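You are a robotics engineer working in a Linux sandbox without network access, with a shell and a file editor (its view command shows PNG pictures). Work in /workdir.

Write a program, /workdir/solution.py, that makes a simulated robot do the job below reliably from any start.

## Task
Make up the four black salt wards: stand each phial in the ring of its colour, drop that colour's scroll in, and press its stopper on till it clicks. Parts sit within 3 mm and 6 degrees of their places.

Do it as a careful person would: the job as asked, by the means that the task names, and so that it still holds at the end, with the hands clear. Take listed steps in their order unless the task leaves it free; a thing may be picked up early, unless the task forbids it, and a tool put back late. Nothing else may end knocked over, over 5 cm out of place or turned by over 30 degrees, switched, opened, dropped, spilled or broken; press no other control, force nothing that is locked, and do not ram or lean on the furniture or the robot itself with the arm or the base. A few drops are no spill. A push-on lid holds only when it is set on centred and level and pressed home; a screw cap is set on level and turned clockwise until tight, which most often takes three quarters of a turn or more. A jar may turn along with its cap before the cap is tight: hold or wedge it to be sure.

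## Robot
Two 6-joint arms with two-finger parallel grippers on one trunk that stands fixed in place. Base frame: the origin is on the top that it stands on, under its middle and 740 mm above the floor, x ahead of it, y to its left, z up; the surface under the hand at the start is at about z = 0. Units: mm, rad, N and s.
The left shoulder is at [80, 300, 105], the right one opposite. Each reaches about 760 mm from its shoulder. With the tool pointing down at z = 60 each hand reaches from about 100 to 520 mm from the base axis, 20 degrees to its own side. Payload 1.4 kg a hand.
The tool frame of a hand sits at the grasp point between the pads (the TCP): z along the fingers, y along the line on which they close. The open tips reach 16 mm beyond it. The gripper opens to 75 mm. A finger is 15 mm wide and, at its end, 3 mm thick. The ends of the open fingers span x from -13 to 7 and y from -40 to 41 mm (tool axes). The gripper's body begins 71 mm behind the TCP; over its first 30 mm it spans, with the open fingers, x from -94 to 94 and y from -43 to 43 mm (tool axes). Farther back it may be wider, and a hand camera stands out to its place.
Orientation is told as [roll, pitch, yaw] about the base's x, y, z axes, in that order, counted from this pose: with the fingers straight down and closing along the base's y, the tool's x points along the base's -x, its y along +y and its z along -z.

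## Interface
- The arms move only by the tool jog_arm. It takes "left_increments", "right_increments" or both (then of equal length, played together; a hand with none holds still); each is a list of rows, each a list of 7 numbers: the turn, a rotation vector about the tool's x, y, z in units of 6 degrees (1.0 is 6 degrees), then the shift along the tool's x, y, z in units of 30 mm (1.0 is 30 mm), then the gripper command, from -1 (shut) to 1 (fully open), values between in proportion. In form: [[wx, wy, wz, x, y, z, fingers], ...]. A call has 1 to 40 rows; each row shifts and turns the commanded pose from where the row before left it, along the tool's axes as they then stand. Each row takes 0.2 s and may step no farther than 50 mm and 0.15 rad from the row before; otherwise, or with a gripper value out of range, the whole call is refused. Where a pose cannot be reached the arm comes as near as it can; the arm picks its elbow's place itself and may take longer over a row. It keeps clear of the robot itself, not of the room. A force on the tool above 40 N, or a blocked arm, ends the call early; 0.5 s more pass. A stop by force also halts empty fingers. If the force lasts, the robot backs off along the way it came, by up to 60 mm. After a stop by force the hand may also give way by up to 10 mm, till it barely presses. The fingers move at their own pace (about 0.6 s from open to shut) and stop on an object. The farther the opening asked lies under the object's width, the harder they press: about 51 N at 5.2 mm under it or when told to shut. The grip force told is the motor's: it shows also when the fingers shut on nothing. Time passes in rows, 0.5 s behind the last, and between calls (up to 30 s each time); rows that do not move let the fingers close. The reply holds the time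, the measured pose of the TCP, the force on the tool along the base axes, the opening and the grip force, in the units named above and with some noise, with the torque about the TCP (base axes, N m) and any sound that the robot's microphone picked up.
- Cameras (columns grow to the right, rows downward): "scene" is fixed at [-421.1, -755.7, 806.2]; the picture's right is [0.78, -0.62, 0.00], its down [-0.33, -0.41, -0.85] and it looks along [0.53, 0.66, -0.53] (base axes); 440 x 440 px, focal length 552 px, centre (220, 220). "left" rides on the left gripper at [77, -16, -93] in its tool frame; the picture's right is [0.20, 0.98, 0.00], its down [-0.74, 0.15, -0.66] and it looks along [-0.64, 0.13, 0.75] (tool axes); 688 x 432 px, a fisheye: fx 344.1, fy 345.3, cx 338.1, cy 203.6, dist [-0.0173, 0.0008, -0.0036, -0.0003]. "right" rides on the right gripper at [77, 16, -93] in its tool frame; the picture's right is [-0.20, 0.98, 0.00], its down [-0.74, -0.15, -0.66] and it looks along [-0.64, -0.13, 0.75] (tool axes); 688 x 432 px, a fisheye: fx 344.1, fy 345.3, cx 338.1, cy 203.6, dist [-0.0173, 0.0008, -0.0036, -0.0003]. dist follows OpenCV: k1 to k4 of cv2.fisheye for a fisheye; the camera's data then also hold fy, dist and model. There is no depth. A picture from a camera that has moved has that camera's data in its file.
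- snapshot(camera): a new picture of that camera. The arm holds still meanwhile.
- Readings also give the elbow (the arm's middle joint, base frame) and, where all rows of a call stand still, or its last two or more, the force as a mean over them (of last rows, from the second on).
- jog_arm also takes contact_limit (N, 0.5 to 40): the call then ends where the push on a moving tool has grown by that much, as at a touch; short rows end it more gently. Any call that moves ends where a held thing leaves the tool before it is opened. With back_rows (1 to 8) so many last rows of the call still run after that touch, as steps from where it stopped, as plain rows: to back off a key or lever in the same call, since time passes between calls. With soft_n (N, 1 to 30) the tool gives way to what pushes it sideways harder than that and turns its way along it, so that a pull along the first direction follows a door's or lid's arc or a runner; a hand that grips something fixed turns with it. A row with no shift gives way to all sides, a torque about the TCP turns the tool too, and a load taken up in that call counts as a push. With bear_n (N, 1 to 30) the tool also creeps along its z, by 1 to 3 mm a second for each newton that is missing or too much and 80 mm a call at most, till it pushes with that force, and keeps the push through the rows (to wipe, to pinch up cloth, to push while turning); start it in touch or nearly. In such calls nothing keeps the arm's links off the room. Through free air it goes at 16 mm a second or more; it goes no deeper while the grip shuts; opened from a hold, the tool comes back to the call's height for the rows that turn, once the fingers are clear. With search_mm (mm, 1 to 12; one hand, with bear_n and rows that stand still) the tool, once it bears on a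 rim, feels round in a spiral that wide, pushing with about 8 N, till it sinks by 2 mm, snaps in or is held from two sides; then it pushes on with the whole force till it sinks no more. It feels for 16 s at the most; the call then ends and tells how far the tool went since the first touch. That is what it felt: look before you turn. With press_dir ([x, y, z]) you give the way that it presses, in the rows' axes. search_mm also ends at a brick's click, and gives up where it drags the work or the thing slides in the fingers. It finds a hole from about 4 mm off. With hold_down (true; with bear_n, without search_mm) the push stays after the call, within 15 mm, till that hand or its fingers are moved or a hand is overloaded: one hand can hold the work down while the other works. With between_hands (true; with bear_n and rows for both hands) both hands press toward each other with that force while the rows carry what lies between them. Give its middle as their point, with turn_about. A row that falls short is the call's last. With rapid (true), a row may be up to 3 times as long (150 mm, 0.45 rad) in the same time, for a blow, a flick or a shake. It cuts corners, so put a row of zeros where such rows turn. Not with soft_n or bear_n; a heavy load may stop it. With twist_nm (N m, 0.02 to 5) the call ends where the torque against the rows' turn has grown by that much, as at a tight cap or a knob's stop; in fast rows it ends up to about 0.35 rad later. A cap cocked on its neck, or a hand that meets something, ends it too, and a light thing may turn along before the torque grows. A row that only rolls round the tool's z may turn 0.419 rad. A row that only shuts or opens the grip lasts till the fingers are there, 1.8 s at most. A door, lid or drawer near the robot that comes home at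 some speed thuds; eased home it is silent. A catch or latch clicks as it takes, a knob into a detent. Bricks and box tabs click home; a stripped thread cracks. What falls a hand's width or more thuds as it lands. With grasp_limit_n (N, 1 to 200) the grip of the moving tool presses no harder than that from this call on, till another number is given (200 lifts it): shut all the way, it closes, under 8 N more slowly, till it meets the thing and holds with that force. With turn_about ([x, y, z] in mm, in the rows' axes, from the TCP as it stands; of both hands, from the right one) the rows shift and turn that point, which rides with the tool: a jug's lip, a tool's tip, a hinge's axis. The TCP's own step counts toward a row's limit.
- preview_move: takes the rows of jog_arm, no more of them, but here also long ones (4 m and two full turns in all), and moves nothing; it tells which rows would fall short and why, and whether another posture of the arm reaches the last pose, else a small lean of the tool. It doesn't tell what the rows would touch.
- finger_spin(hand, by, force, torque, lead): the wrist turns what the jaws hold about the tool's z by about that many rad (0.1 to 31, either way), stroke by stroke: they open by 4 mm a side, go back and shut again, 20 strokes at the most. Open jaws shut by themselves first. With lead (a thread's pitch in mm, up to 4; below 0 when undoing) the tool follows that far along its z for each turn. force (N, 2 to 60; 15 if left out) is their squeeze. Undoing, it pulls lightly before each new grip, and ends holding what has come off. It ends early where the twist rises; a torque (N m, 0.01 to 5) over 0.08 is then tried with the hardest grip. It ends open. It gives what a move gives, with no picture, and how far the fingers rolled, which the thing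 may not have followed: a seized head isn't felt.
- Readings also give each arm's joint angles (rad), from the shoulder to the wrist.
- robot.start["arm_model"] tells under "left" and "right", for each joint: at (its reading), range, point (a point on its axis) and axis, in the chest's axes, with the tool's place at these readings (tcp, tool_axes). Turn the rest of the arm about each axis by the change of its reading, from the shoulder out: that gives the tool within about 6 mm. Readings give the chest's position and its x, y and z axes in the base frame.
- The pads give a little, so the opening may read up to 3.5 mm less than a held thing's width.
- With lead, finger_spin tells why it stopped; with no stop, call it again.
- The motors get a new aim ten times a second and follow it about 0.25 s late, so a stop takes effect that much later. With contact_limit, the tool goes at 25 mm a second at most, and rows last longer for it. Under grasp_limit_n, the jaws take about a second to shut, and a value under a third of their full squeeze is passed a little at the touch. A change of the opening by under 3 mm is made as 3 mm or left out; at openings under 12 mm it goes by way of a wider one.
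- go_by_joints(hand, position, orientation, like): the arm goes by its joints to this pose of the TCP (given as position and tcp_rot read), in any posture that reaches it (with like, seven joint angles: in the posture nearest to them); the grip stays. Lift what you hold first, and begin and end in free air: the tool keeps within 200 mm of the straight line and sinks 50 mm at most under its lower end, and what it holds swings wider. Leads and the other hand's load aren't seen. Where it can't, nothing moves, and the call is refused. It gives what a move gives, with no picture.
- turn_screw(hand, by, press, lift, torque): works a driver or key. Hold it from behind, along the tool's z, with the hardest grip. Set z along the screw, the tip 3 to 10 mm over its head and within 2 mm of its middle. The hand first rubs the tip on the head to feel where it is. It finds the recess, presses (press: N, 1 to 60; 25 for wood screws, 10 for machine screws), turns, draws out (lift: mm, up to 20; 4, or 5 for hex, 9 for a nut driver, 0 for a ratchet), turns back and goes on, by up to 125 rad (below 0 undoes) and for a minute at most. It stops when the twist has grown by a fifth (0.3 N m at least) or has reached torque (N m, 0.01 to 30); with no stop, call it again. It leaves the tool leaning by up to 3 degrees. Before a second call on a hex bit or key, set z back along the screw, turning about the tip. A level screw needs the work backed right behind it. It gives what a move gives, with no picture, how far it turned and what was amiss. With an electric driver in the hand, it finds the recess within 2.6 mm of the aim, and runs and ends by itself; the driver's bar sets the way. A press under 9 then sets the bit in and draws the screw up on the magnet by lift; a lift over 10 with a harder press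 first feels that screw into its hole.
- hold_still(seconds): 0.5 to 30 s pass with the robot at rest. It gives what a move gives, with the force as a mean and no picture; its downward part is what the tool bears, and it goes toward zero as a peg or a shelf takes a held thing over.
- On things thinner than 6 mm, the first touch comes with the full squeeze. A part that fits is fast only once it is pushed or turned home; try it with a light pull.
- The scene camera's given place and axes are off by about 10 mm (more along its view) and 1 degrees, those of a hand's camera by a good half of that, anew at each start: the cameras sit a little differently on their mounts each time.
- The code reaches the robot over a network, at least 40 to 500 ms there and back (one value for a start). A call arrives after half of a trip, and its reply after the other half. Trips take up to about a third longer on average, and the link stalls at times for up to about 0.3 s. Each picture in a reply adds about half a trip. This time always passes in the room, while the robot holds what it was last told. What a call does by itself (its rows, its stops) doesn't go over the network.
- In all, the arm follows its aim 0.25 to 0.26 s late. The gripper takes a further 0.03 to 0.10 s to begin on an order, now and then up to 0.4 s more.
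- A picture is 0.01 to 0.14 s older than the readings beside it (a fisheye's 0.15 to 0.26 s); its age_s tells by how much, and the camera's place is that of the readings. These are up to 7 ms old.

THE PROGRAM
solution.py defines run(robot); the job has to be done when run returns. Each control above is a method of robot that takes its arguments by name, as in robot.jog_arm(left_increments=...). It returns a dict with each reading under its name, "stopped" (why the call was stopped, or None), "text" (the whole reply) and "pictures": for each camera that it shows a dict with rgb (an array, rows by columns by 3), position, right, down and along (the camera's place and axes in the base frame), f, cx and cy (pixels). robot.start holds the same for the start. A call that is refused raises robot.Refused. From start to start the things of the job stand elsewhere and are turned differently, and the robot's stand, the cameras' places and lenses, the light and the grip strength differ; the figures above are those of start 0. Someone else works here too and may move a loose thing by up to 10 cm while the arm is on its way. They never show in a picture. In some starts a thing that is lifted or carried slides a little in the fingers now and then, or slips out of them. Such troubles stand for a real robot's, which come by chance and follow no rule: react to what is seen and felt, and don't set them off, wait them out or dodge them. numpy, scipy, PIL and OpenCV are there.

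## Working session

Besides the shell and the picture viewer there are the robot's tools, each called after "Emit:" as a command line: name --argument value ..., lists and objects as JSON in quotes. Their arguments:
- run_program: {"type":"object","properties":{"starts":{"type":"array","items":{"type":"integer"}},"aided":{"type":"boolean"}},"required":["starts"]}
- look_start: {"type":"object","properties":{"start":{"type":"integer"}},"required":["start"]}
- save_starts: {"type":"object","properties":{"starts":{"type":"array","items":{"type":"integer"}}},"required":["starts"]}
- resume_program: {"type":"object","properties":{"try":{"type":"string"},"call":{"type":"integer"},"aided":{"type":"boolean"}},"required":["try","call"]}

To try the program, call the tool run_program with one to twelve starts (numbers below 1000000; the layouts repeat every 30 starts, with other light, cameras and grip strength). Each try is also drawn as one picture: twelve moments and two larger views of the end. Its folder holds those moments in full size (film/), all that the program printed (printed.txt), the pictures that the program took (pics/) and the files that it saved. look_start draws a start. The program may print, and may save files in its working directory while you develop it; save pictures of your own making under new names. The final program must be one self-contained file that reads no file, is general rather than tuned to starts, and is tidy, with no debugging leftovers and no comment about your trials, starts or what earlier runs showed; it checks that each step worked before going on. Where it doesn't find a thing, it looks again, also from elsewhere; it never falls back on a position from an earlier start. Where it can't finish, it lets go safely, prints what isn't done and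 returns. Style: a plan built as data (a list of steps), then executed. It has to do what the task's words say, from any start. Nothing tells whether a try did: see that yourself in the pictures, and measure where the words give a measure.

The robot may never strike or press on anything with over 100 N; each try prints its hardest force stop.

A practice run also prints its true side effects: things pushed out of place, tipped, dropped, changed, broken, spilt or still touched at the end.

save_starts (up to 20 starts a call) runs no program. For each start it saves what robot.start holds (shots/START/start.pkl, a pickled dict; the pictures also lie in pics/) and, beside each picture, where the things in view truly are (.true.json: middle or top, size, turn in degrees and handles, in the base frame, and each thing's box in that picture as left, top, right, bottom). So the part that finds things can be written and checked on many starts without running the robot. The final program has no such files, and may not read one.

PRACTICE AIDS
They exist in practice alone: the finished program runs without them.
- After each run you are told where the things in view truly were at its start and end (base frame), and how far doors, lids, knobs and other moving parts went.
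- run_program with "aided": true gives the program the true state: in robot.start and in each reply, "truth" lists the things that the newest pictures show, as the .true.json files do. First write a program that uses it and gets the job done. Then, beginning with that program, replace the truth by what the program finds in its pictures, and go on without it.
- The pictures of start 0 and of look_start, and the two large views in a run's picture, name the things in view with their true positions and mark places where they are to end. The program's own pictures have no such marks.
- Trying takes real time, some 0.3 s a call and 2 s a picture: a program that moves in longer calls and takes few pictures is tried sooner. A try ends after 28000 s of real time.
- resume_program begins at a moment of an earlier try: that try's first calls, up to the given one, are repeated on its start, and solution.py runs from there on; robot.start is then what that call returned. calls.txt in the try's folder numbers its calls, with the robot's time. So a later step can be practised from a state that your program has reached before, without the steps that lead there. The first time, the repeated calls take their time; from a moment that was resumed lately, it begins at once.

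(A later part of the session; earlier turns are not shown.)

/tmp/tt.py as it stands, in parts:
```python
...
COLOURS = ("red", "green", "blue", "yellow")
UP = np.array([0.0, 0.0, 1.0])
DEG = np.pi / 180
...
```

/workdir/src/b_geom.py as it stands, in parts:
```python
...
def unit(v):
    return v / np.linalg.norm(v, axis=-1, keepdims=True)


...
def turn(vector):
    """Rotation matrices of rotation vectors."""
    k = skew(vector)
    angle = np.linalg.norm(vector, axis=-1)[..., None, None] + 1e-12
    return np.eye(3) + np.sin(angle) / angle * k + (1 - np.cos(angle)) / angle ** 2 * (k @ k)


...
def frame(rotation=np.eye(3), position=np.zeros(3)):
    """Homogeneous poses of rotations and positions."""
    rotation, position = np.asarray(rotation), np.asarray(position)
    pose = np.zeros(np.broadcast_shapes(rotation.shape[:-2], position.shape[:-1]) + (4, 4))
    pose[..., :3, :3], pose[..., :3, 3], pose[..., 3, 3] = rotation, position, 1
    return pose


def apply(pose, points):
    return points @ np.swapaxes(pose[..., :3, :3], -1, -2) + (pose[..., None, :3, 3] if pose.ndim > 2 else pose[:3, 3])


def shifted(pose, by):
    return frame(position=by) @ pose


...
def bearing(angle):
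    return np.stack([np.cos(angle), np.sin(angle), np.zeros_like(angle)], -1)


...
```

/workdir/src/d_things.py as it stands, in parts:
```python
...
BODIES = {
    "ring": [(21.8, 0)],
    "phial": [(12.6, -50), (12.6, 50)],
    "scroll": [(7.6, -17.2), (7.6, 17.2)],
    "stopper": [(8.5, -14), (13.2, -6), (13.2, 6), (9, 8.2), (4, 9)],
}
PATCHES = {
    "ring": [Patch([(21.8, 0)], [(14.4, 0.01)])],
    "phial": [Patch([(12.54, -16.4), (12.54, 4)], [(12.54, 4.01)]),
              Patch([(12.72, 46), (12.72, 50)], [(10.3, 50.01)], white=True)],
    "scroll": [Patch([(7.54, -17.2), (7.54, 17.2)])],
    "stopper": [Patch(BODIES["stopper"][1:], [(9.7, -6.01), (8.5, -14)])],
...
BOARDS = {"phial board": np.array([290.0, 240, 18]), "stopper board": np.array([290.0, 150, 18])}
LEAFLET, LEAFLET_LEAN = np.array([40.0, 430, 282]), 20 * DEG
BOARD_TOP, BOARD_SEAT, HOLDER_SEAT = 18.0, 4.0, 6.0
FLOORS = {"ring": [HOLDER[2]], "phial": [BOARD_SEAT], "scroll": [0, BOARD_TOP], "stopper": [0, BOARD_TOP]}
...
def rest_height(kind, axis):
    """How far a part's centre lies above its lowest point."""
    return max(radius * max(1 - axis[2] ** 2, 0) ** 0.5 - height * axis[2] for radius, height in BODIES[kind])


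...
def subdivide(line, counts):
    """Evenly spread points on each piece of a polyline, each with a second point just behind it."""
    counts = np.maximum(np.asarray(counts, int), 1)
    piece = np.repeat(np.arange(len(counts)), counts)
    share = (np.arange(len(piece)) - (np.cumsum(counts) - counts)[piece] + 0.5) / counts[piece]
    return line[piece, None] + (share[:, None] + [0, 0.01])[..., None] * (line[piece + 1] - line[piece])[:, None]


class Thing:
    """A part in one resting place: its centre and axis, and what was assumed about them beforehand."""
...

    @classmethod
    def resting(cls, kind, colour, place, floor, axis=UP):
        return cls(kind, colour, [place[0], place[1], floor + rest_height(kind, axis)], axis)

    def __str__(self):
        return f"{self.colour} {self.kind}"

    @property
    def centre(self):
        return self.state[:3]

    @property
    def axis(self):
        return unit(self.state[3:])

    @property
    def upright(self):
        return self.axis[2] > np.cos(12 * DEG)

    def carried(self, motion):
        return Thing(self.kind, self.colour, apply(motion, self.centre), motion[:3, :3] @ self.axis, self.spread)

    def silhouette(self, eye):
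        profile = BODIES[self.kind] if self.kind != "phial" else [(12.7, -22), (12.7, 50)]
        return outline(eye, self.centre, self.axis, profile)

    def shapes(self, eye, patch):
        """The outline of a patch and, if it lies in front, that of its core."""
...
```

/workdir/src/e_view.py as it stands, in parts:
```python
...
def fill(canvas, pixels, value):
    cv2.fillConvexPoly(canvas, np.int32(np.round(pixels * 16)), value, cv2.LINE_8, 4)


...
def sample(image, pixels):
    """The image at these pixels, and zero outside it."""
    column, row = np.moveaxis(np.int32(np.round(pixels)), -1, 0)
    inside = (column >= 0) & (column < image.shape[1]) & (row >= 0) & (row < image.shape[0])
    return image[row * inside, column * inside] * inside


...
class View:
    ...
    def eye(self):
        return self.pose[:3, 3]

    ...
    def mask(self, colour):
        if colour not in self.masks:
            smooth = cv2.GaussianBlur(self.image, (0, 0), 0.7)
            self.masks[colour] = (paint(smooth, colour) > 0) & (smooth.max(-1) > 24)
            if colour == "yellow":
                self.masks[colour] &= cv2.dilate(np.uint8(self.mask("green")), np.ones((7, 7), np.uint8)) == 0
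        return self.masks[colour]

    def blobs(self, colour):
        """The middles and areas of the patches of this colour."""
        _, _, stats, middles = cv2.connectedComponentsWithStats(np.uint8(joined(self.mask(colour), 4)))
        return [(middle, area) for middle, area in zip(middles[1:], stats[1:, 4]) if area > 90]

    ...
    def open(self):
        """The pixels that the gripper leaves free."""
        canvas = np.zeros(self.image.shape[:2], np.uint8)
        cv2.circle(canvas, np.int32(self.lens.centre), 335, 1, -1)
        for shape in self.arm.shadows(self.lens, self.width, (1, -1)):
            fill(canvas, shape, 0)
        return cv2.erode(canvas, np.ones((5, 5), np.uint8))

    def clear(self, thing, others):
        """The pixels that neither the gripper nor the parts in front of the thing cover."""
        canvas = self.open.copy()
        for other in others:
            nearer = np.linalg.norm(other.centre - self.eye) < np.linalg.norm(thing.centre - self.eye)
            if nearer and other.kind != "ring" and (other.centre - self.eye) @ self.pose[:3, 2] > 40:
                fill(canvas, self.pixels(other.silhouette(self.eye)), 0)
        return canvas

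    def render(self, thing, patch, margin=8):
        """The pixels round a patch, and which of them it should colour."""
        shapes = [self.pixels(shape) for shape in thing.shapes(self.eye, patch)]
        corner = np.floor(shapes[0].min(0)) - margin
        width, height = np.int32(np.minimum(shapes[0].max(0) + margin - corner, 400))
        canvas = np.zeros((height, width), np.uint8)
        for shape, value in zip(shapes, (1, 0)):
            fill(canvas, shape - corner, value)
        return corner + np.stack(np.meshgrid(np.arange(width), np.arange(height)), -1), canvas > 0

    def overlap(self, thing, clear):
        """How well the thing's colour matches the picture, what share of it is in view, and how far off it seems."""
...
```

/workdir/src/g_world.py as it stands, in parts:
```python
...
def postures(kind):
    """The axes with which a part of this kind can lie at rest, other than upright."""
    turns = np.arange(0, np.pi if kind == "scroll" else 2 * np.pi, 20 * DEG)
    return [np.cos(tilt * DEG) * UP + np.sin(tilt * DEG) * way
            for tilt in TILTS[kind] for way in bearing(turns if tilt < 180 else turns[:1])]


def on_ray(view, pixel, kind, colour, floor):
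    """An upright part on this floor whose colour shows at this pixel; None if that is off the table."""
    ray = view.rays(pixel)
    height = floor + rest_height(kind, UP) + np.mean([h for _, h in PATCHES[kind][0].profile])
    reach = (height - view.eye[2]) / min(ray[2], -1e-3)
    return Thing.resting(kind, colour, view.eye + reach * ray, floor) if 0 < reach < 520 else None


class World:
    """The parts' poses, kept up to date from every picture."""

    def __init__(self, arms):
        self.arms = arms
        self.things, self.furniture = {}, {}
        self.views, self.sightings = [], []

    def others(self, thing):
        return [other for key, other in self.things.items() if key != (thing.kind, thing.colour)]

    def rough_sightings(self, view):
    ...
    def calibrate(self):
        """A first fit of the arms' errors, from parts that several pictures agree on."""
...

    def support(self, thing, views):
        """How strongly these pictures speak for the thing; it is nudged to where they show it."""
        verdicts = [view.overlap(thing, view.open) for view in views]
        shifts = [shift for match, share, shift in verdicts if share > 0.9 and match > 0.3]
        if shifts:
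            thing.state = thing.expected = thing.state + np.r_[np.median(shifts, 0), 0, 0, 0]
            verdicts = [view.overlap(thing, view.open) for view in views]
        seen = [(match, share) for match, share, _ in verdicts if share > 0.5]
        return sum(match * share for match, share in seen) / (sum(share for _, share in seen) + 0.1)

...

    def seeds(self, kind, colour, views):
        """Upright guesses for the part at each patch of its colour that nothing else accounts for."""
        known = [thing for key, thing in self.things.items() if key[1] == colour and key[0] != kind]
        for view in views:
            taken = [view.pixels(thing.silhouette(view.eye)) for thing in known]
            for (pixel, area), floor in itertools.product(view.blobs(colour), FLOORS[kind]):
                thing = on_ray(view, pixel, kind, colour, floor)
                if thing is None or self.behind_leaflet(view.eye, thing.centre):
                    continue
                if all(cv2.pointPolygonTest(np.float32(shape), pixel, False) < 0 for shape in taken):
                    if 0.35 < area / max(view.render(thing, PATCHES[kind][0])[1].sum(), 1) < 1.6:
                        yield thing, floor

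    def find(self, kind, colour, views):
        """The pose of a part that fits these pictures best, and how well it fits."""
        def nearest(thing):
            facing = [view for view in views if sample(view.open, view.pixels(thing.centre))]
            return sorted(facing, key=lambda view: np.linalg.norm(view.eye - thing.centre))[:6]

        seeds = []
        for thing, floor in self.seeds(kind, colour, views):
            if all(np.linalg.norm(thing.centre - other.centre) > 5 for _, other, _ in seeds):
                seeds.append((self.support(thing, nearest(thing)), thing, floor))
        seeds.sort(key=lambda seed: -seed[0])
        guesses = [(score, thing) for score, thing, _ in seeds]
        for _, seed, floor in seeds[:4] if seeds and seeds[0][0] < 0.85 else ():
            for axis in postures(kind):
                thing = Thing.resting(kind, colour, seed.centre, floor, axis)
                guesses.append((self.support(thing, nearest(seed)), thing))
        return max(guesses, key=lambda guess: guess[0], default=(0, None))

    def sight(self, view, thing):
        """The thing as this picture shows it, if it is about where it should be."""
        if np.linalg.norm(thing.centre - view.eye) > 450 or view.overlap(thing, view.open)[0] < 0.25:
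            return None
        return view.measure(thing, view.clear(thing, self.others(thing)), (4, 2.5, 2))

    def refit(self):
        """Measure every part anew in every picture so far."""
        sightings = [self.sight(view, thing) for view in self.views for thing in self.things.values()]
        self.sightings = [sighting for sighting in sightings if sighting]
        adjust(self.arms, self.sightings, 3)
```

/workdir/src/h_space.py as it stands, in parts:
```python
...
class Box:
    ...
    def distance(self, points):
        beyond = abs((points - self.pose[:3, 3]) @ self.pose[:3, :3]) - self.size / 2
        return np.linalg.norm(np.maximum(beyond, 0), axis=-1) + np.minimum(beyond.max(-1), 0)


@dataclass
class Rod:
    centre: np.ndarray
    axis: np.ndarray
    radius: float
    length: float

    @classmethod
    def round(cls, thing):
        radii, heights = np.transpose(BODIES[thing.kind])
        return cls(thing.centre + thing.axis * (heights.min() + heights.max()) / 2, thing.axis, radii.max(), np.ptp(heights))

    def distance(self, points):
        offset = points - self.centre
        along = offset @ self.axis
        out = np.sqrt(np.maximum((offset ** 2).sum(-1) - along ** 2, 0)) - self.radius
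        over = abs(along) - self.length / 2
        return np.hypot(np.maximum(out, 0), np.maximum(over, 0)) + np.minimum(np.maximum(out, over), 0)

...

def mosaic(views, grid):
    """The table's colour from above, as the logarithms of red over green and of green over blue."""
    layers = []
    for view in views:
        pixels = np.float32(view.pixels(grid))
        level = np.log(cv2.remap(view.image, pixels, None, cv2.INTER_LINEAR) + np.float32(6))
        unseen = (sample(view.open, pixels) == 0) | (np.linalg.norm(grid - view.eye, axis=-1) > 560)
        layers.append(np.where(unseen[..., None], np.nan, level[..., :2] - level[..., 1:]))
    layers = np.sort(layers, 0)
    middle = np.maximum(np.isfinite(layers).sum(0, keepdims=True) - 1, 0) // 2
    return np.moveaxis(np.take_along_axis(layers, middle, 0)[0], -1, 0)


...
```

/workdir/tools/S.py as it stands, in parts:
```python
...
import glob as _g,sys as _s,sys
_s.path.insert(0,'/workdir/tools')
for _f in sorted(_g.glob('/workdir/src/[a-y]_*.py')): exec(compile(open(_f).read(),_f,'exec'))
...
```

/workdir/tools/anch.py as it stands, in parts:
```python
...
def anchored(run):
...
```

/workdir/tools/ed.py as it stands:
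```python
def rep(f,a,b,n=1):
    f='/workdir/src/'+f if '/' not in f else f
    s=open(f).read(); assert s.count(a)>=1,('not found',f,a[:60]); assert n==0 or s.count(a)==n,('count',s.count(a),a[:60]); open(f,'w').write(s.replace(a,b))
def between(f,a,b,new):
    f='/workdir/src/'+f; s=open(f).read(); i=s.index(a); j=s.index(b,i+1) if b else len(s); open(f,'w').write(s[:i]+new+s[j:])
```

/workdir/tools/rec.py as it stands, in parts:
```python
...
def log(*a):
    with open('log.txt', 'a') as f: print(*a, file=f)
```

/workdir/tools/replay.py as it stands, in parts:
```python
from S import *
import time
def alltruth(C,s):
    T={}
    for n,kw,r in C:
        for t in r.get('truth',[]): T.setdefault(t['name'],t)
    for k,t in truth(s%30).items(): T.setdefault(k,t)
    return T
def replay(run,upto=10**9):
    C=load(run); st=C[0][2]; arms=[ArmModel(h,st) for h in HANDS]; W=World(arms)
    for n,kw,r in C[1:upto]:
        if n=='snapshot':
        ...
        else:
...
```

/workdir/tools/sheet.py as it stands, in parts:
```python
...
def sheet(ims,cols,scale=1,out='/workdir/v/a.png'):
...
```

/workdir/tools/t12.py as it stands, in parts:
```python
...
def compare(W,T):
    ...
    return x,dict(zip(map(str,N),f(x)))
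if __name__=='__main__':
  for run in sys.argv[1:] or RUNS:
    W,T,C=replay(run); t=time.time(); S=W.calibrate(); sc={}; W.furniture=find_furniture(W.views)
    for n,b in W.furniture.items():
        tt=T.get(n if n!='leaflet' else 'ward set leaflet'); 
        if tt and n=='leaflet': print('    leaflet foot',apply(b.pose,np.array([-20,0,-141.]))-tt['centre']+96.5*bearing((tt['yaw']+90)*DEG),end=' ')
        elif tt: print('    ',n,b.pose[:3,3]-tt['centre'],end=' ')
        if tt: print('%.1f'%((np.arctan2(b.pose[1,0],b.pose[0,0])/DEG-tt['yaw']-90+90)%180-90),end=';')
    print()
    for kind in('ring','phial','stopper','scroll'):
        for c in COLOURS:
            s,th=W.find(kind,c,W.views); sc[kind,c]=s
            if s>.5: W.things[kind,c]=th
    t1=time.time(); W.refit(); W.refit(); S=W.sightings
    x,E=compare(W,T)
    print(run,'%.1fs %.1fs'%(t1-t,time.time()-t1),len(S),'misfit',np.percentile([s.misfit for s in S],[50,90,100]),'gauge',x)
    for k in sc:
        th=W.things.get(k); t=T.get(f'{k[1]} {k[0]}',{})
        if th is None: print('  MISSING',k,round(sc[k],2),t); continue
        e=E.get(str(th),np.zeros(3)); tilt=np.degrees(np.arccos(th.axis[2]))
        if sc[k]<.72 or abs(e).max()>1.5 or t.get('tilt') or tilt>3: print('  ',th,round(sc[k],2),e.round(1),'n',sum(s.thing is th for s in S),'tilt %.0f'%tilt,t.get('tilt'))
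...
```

View /workdir/v/a.png

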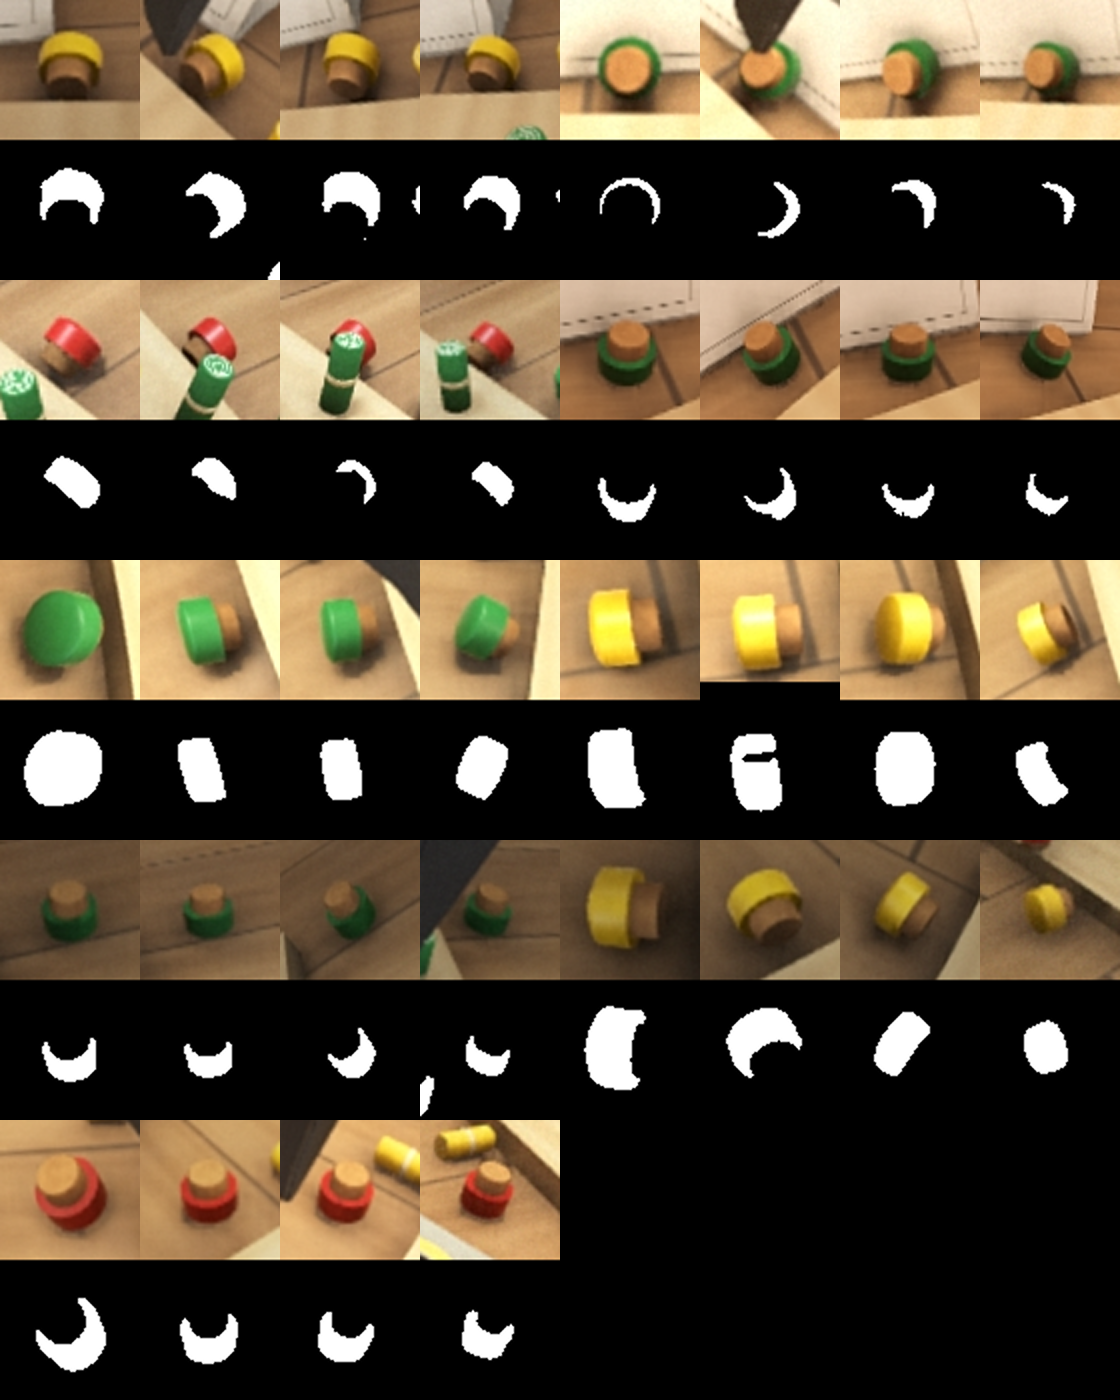

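```bash
cd /workdir/tools && cat > /tmp/e.py <<'EOF'
import sys; sys.path.insert(0,'/workdir/tools')
from ed import *
rep('e_view.py','cv2.fillConvexPoly(canvas, np.int32(np.round(pixels * 16)), value, cv2.LINE_8, 4)','cv2.fillPoly(canvas, [np.int32(np.round(pixels * 16))], value, cv2.LINE_8, 4)')
rep('e_view.py','if area > 90]','if area > 60]')
between('e_view.py','    def clear(self','    def render(','''    def clear(self, thing, others):
        """The pixels that neither the gripper nor anything else in front of the thing covers."""
        canvas = self.open.copy()
        for other in others:
            if other.hides(thing, self.eye):
                fill(canvas, self.pixels(other.silhouette(self.eye)), 0)
        return canvas

''')
rep('d_things.py','''    def silhouette(self, eye):
''','''    @property
    def floor(self):
        return self.centre[2] - rest_height(self.kind, self.axis)

    def hides(self, thing, eye):
        mine, its = self.centre - eye, thing.centre - eye
        return self.kind != "ring" and mine @ mine < its @ its and unit(mine) @ unit(its) > 0.75

    def silhouette(self, eye):
''')
rep('h_space.py','''np.minimum(beyond.max(-1), 0)

''','''np.minimum(beyond.max(-1), 0)

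    def hides(self, thing, eye):
        beside = self.distance(thing.centre * [1, 1, 0]) > 0 and thing.floor < self.size[2] - 5
        return beside and self.distance(np.linspace(eye, thing.centre * [1, 1, 0], 60)).min() < 5

    def silhouette(self, _):
        corners = np.array([[1, 1, 1], [1, -1, 1], [-1, -1, 1], [-1, 1, 1], [1, 1, 1]]) * self.size / 2
        return subdivide(apply(self.pose, corners), [30] * 4)[:, 0]

''')
between('h_space.py','def mosaic(',None,'''def mosaic(views, height):
    """A grid on a level plane, and its colours as the logarithms of red over green and of green over blue."""
    grid = np.stack(np.meshgrid(np.arange(60, 720, 3.0), np.arange(-750, 690, 3.0), [height], indexing="ij"), -1)[:, :, 0]
    layers = []
    for view in views:
        pixels = np.float32(view.pixels(grid))
        level = np.log(cv2.remap(view.image, pixels, None, cv2.INTER_LINEAR) + np.float32(6))
        unseen = (sample(view.open, pixels) == 0) | (np.linalg.norm(grid - view.eye, axis=-1) > 560)
        layers.append(np.where(unseen[..., None], np.nan, level[..., :2] - level[..., 1:]))
    layers = np.sort(layers, 0)
    middle = np.maximum(np.isfinite(layers).sum(0, keepdims=True) - 1, 0) // 2
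    return grid, *np.moveaxis(np.take_along_axis(layers, middle, 0)[0], -1, 0)


def best_fit(layer, grid, template, yaws):
    """Where a template, a function of the offset from its middle, fits a map best, and how well."""
    steps = np.arange(-75, 76) * (grid[1, 0, 0] - grid[0, 0, 0])
    offsets = np.stack(np.meshgrid(steps, steps, [0], indexing="ij"), -1)[:, :, 0]
    fits = []
    for yaw in yaws:
        kernel = np.float32(template(offsets @ turn(yaw * UP)))
        match = cv2.filter2D(np.float32(layer), -1, kernel / kernel[kernel > 0].sum(), borderType=cv2.BORDER_CONSTANT)
        fits.append((match.max(), frame(turn(yaw * UP), grid.reshape(-1, 3)[match.argmax()])))
    return max(fits, key=lambda fit: fit[0])


def border(distance):
    return np.clip(-distance / 2, -1, 1) * (abs(distance) < 10)


def find_boards(views):
    """The pale boards on the brown table, as far as the pictures show them."""
    grid, redness, yellowness = mosaic(views, BOARD_TOP)
    pale = np.nan_to_num(np.clip((np.nanmedian(redness[yellowness > 0.25]) - redness) / 0.12, 0, 1)) * (yellowness > 0.17)
    found = {}
    for name, size in BOARDS.items():
        rim = Box(np.eye(4), size + 1e3 * UP)
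        score, pose = best_fit(pale, grid, lambda p: border(rim.distance(p)), np.arange(0, 180, 1.5) * DEG)
        if score > 0.3:
            found[name] = Box(shifted(pose, -UP * size[2] / 2), size)
            pale *= found[name].distance(grid) > 6
    return found


def find_leaflet(views, boxes):
    """The leaflet's sloping front, by the line where the table gives way to paper."""
    grid, redness, yellowness = mosaic(views, 0)
    paper = np.nan_to_num(np.clip((0.22 - yellowness) / 0.06, -1, 1))
    for box in boxes:
        paper *= box.distance(grid) > 15

    def front(p):
        return (border(-p[..., 0]) + 0.15 * (abs(p[..., 0] - 45) < 45)) * (abs(p[..., 1]) < LEAFLET[1] / 2)

    score, pose = best_fit(paper, grid, front, np.arange(-30, 30) * DEG)
    middle = frame(turn([0, LEAFLET_LEAN, 0])) @ frame(position=LEAFLET * [0.5, 0, 0.5])
    return Box(pose @ middle, LEAFLET) if score > 0.3 else None
''')
rep('g_world.py','''        self.things, self.furniture = {}, {}
''','''        self.things, self.boxes, self.leaflet = {}, {}, None
''')
rep('g_world.py','''        return [other for key, other in self.things.items() if key != (thing.kind, thing.colour)]
''','''        return [other for key, other in self.things.items() if key != (thing.kind, thing.colour)] + list(self.boxes.values())
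''')
between('g_world.py','    def support(','    def sight(','''    def seeds(self, kind, colour, views):
        """Upright guesses for the part at each patch of its colour that nothing else accounts for."""
        known = [thing for thing in self.things.values() if thing.colour == colour]
        for view in views:
            taken = [np.float32(view.pixels(thing.silhouette(view.eye))) for thing in known]
            for (pixel, area), floor in itertools.product(view.blobs(colour), FLOORS[kind]):
                thing = on_ray(view, pixel, kind, colour, floor)
                if thing is None or any(cv2.pointPolygonTest(shape, pixel, False) > 0 for shape in taken):
                    continue
                printed = self.leaflet and self.leaflet.distance(np.linspace(view.eye, thing.centre, 40)).min() < -3
                if not printed and 0.15 < area / max(view.render(thing, PATCHES[kind][0])[1].sum(), 1) < 1.7:
                    yield thing

    def find(self, kind, colour, views, tilted):
        """The pose of a part that fits these pictures best, and how well it fits."""
        guesses, tried = [], []
        for seed in self.seeds(kind, colour, views):
            if all(np.linalg.norm(seed.centre - place) > 6 for place in tried):
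                tried.append(seed.centre)
                facing = [view for view in views if sample(view.open, view.pixels(seed.centre))]
                facing.sort(key=lambda view: np.linalg.norm(view.eye - seed.centre))
                witnesses = [(view, view.clear(seed, self.others(seed))) for view in facing[:6]]
                guesses.append((*support(seed, witnesses), witnesses))
        guesses.sort(key=lambda guess: -guess[0])
        for _, seed, witnesses in guesses[:3] if tilted else ():
            for axis in postures(kind):
                guesses.append((*support(Thing.resting(kind, colour, seed.centre, seed.floor, axis), witnesses), witnesses))
        return max(guesses, key=lambda guess: guess[0], default=(0, None))[:2]

    def search(self, views, wanted):
        """Enter those of the wanted parts that these pictures show, the plainest first."""
        for tilted, enough in ((False, 0.85), (True, 0.5)):
            for colour in COLOURS:
                while missing := [kind for kind in BODIES if (kind, colour) in wanted - self.things.keys()]:
                    guesses = [self.find(kind, colour, views, tilted) for kind in missing]
                    score, thing = max(guesses, key=lambda guess: guess[0])
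                    if score < enough:
                        break
                    self.things[thing.kind, colour] = thing
                    thing.score = score

''')
rep('g_world.py','''class World:''','''def support(thing, witnesses):
    """How strongly some pictures speak for a thing, and the thing moved to where they show it."""
    for _ in range(3):
        verdicts = [view.overlap(thing, clear) for view, clear in witnesses]
        shifts = [shift for match, share, shift in verdicts if share > 0.6 and match > 0.05]
        shift = np.median(shifts, 0) if shifts else np.zeros(3)
        if np.linalg.norm(shift) < 0.7:
            break
        thing = thing.carried(frame(position=shift))
    return sum(match * share for match, share, _ in verdicts) / (sum(share for _, share, _ in verdicts) + 0.1), thing


class World:''')
EOF
python3 /tmp/e.py && python3 - <<'EOF'
import sys; sys.path.insert(0,'/workdir/tools')
from ed import *
f='/workdir/tools/t12.py'
s=open(f).read(); i=s.index("if __name__")
s=s[:i]+'''if __name__=='__main__':
  for run in sys.argv[1:] or RUNS:
    W,T,C=replay(run); t=time.time(); S=W.calibrate(); W.boxes=find_boards(W.views); W.leaflet=find_leaflet(W.views,W.boxes.values())
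    t0=time.time(); keys=set(itertools.product(BODIES,COLOURS)); W.search(W.views,keys)
    t1=time.time(); W.refit(); W.refit(); S=W.sightings
    x,E=compare(W,T)
    print(run,'%.1fs %.1fs %.1fs'%(t0-t,t1-t0,time.time()-t1),len(S),'misfit',np.percentile([s.misfit for s in S],[50,90,100]),'gauge',x)
    for n,b in [*W.boxes.items(),('leaflet',W.leaflet)]:
        tt=T.get(n if n!='leaflet' else 'ward set leaflet')
        if b is None or not tt: print('   ',n,b is not None,bool(tt),end=';'); continue
        if n=='leaflet': print('    leaflet foot',(apply(b.pose,np.array([-20,0,-141.]))-tt['centre']+96.5*bearing((tt['yaw']+90)*DEG))[:2]+x[:2],end=' ')
        else: print('    ',n,b.pose[:2,3]-tt['centre'][:2]+x[:2],end=' ')
        print('%.1f'%((np.arctan2(b.pose[1,0],b.pose[0,0])/DEG-tt['yaw']-90+90)%180-90),end=';')
    print()
    for k in sorted(keys):
        th=W.things.get(k); t=T.get(f'{k[1]} {k[0]}',{})
        if th is None: print('  MISSING',k,t); continue
        e=E.get(str(th),np.zeros(3)); tilt=np.degrees(np.arccos(th.axis[2]))
        if th.score<.7 or abs(e).max()>2 or t.get('tilt') or tilt>3: print('  ',th,round(th.score,2),e.round(1),'n',sum(s.thing is th for s in S),'tilt %.0f'%tilt,t.get('tilt'))
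'''
open(f,'w').write(s)
EOF
(OMP_NUM_THREADS=1 python3 t12.py 007_start94 007_start95 007_start101 007_start102 > /tmp/a.txt 2>&1 &  OMP_NUM_THREADS=1 python3 t12.py 007_start103 007_start107 007_start108 007_start116 > /tmp/b.txt 2>&1; wait); cat /tmp/a.txt /tmp/b.txt
```

```text
007_start94 3.9s 15.1s 1.2s 114 misfit [1.45 3.04 4.4 ] gauge [-1.14  1.48  0.44]
     phial board [-1.14  3.48] 0.5;     stopper board [-0.14  2.48] 0.5;    leaflet foot [4.35 5.16] 0.0;
   blue phial 0.81 [-0.3  3.6  0.1] n 7 tilt 0 0
   green phial 0.73 [-0.2  3.7  0.1] n 4 tilt 0 0
   red phial 0.83 [0.2 3.9 0.2] n 6 tilt 0 0
   yellow phial 0.86 [-0.4  4.3  0.1] n 4 tilt 0 0
   blue scroll 0.82 [-0.6 -0.   0. ] n 8 tilt 93 90
   yellow stopper 0.76 [ 2.6 -0.8 -0.4] n 6 tilt 83 90
007_start95 4.0s 13.9s 1.0s 97 misfit [1.49 3.28 3.95] gauge [-1.6  -0.26  0.14]
     phial board [1.4  1.74] -0.0;     stopper board [ 0.4  -1.26] -0.5;    leaflet foot [9.89 3.05] 1.0;
   green phial 0.65 [-0.   1.7  0. ] n 4 tilt 0 0
  MISSING ('scroll', 'blue') {'name': 'blue scroll', 'centre': [399.0, -192.0, 36.0], 'size': [16.0, 16.0, 36.0], 'yaw': -84.0, 'tilt': 0, 'foot_top_z': [18.0, 54.0]}
   green scroll 0.52 [ 0.1 -1.7  0.5] n 7 tilt 1 0
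   blue stopper 0.8 [-0.8  0.2  1.3] n 3 tilt 59 0
  MISSING ('stopper', 'green') {'name': 'green stopper', 'centre': [509.0, -124.0, 16.0], 'size': [27.0, 27.0, 23.0], 'yaw': -101.0, 'tilt': 131, 'foot_top_z': [-3.0, 36.0]}
007_start101 4.0s 12.7s 1.1s 106 misfit [1.57 3.03 7.59] gauge [-1.44  0.99  0.11]
     phial board [-0.44  1.99] -0.0;     stopper board [-1.44  0.99] 0.0;    leaflet foot [3.04 2.67] 0.0;
   blue phial 0.81 [-0.1  3.   0.1] n 6 tilt 0 0
   green phial 0.81 [ 0.5  3.7 -0.1] n 5 tilt 0 0
   red phial 0.86 [-0.2  2.8  0.1] n 5 tilt 0 0
   yellow phial 0.84 [-0.6  3.8  0.3] n 3 tilt 0 0
   blue scroll 0.6 [ 1.2 -0.9  0.4] n 8 tilt 1 0
   green scroll 0.55 [-0.2  0.2  0.1] n 10 tilt 0 0
007_start102 4.0s 17.2s 1.2s 105 misfit [1.23 3.06 6.93] gauge [-2.16  0.6   0.85]
     phial board [-2.16  1.6 ] -1.0;     stopper board [-2.16 -2.4 ] 1.5;    leaflet foot [ 2.34 -1.4 ] 0.0;
   red stopper 0.76 [-0.5 -1.3  0.6] n 5 tilt 62 63
   yellow stopper 0.83 [ 2.3 -0.9  0.5] n 6 tilt 61 0
007_start103 4.1s 15.2s 1.2s 103 misfit [1.49 3.21 5.39] gauge [-1.11 -1.    0.33]
     phial board [ 1.89 -1.  ] -0.5;     stopper board [-1.11 -1.  ] 1.0;    leaflet foot [ 6.37 -7.32] 0.0;
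   blue scroll 0.57 [0.4 0.  0.2] n 8 tilt 1 0
  MISSING ('scroll', 'green') {'name': 'green scroll', 'centre': [313.0, -579.0, 18.0], 'size': [16.0, 16.0, 36.0], 'yaw': 64.0, 'tilt': 0, 'foot_top_z': [0.0, 36.0]}
   green stopper 0.57 [-0.8  0.3 -1. ] n 4 tilt 179 180
007_start107 3.9s 15.2s 1.2s 110 misfit [1.82 3.97 9.83] gauge [-1.39  1.29 -0.47]
     phial board [0.61 2.29] 0.0;     stopper board [ 2.61 -2.71] -0.5;    leaflet foot [ 7.1  -1.03] 1.0;
   blue phial 0.77 [-0.1  3.  -0.1] n 6 tilt 0 0
   green phial 0.79 [0.3 3.  0.2] n 9 tilt 0 0
   red phial 0.83 [0.5 2.4 0.1] n 10 tilt 0 0
   yellow phial 0.8 [-0.2  3.8 -0.1] n 4 tilt 0 0
   blue scroll 0.66 [-0.3 -0.5  0.2] n 6 tilt 1 0
   green scroll 0.74 [-0.5 -0.3  0.9] n 5 tilt 82 90
   blue stopper 0.68 [ 1.1 -2.1 -0.2] n 2 tilt 48 0
   green stopper 0.86 [ 0.2  0.3 -0.3] n 6 tilt 65 63
   yellow stopper 0.8 [-0.3  0.5  0.4] n 7 tilt 90 90
007_start108 4.0s 14.5s 1.1s 106 misfit [1.68 3.1  7.31] gauge [-1.59  1.65  0.12]
     phial board [-1.59  3.65] 0.0;     stopper board [ 0.41 -1.35] 0.0;    leaflet foot [2.91 5.65] 0.0;
   blue phial 0.81 [-0.4  4.9  0. ] n 6 tilt 0 0
   green phial 0.78 [-0.2  4.9  0. ] n 4 tilt 0 0
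   red phial 0.87 [0.  4.7 0.4] n 5 tilt 0 0
   yellow phial 0.86 [-0.5  5.1 -0. ] n 5 tilt 0 0
   yellow scroll 0.82 [-1.4  0.1  1. ] n 7 tilt 90 90
   green stopper 0.72 [-0.7 -1.4 -1. ] n 4 tilt 179 180
   yellow stopper 0.86 [0.2 0.7 0.3] n 7 tilt 90 90
007_start116 3.8s 14.6s 1.2s 116 misfit [1.7  3.55 8.38] gauge [-2.04  0.05 -0.76]
     phial board [-1.04  4.05] 0.5;     stopper board [-2.04 -2.95] 0.0;    leaflet foot [5.46 4.05] 0.0;
   blue phial 0.76 [0.2 3.  0. ] n 6 tilt 0 0
   green phial 0.71 [0.2 2.7 0.4] n 5 tilt 1 0
   red phial 0.84 [-0.2  2.7  0.7] n 5 tilt 0 0
   yellow phial 0.81 [-0.1  3.1 -0.4] n 6 tilt 0 0
   blue scroll 0.63 [-0.3 -0.6  0.4] n 10 tilt 0 0
   green scroll 0.6 [-0.4 -1.5  0.4] n 6 tilt 0 0
   yellow scroll 0.77 [1.5 0.7 0.5] n 7 tilt 93 90
   blue stopper 0.86 [-2.  -0.7 -0.1] n 5 tilt 0 0
   green stopper 0.87 [-0.3 -2.4 -0.5] n 6 tilt 0 0
   red stopper 0.77 [ 0.5 -0.2 -1.4] n 7 tilt 180 180
   yellow stopper 0.88 [ 1.1 -3.  -0.6] n 7 tilt 1 0
```

```bash
cd /workdir/tools && cat > t16.py <<'EOF'
from anch import *
def overlay(v,th,clear=None,R=35,k=2):
    u=np.int32(v.pixels(th.centre)); im=v.image.copy()
    if clear is not None: im[clear==0]//=2
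    pad=cv2.copyMakeBorder(im,200,200,200,200,0); m=cv2.copyMakeBorder(np.uint8(v.mask(th.colour))*255,200,200,200,200,0)
    u=np.clip(u,-100,[780,530]); sl=np.s_[u[1]+200-R:u[1]+200+R,u[0]+200-R:u[0]+200+R]
    out=[]
    for a in (pad[sl],np.repeat(m[sl][...,None],3,2)):
        a=cv2.resize(a,None,fx=k,fy=k,interpolation=cv2.INTER_NEAREST)
        for p in PATCHES[th.kind]:
            for s in th.shapes(v.eye,p): cv2.polylines(a,[np.int32(((v.pixels(s)-u+R+.5)*k-.5)*16)],True,(255,0,255),1,cv2.LINE_AA,4)
        out.append(a[::-1,::-1])
    return np.ascontiguousarray(np.vstack(out))
if __name__=='__main__':
  ims=[]
  for run,key in (('007_start95',('scroll','blue')),('007_start95',('stopper','blue')),('007_start101',('scroll','green')),('007_start102',('stopper','yellow'))):
    W,T,C=anchored(run); W.boxes=find_boards(W.views); th=W.things[key]
    vs=sorted([v for v in W.views if sample(v.open,v.pixels(th.centre))],key=lambda v:np.linalg.norm(v.eye-th.centre))[:6]
    for v in vs:
        cl=v.clear(th,W.others(th)); m,sh,d=v.overlap(th,cl); im=overlay(v,th,cl); cv2.putText(im,'%.2f %.2f'%(m,sh),(2,14),0,.5,(255,255,255)); ims.append(im)
  sheet(ims,12,1)
EOF
python3 t16.py
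```

```text
(no output)
```

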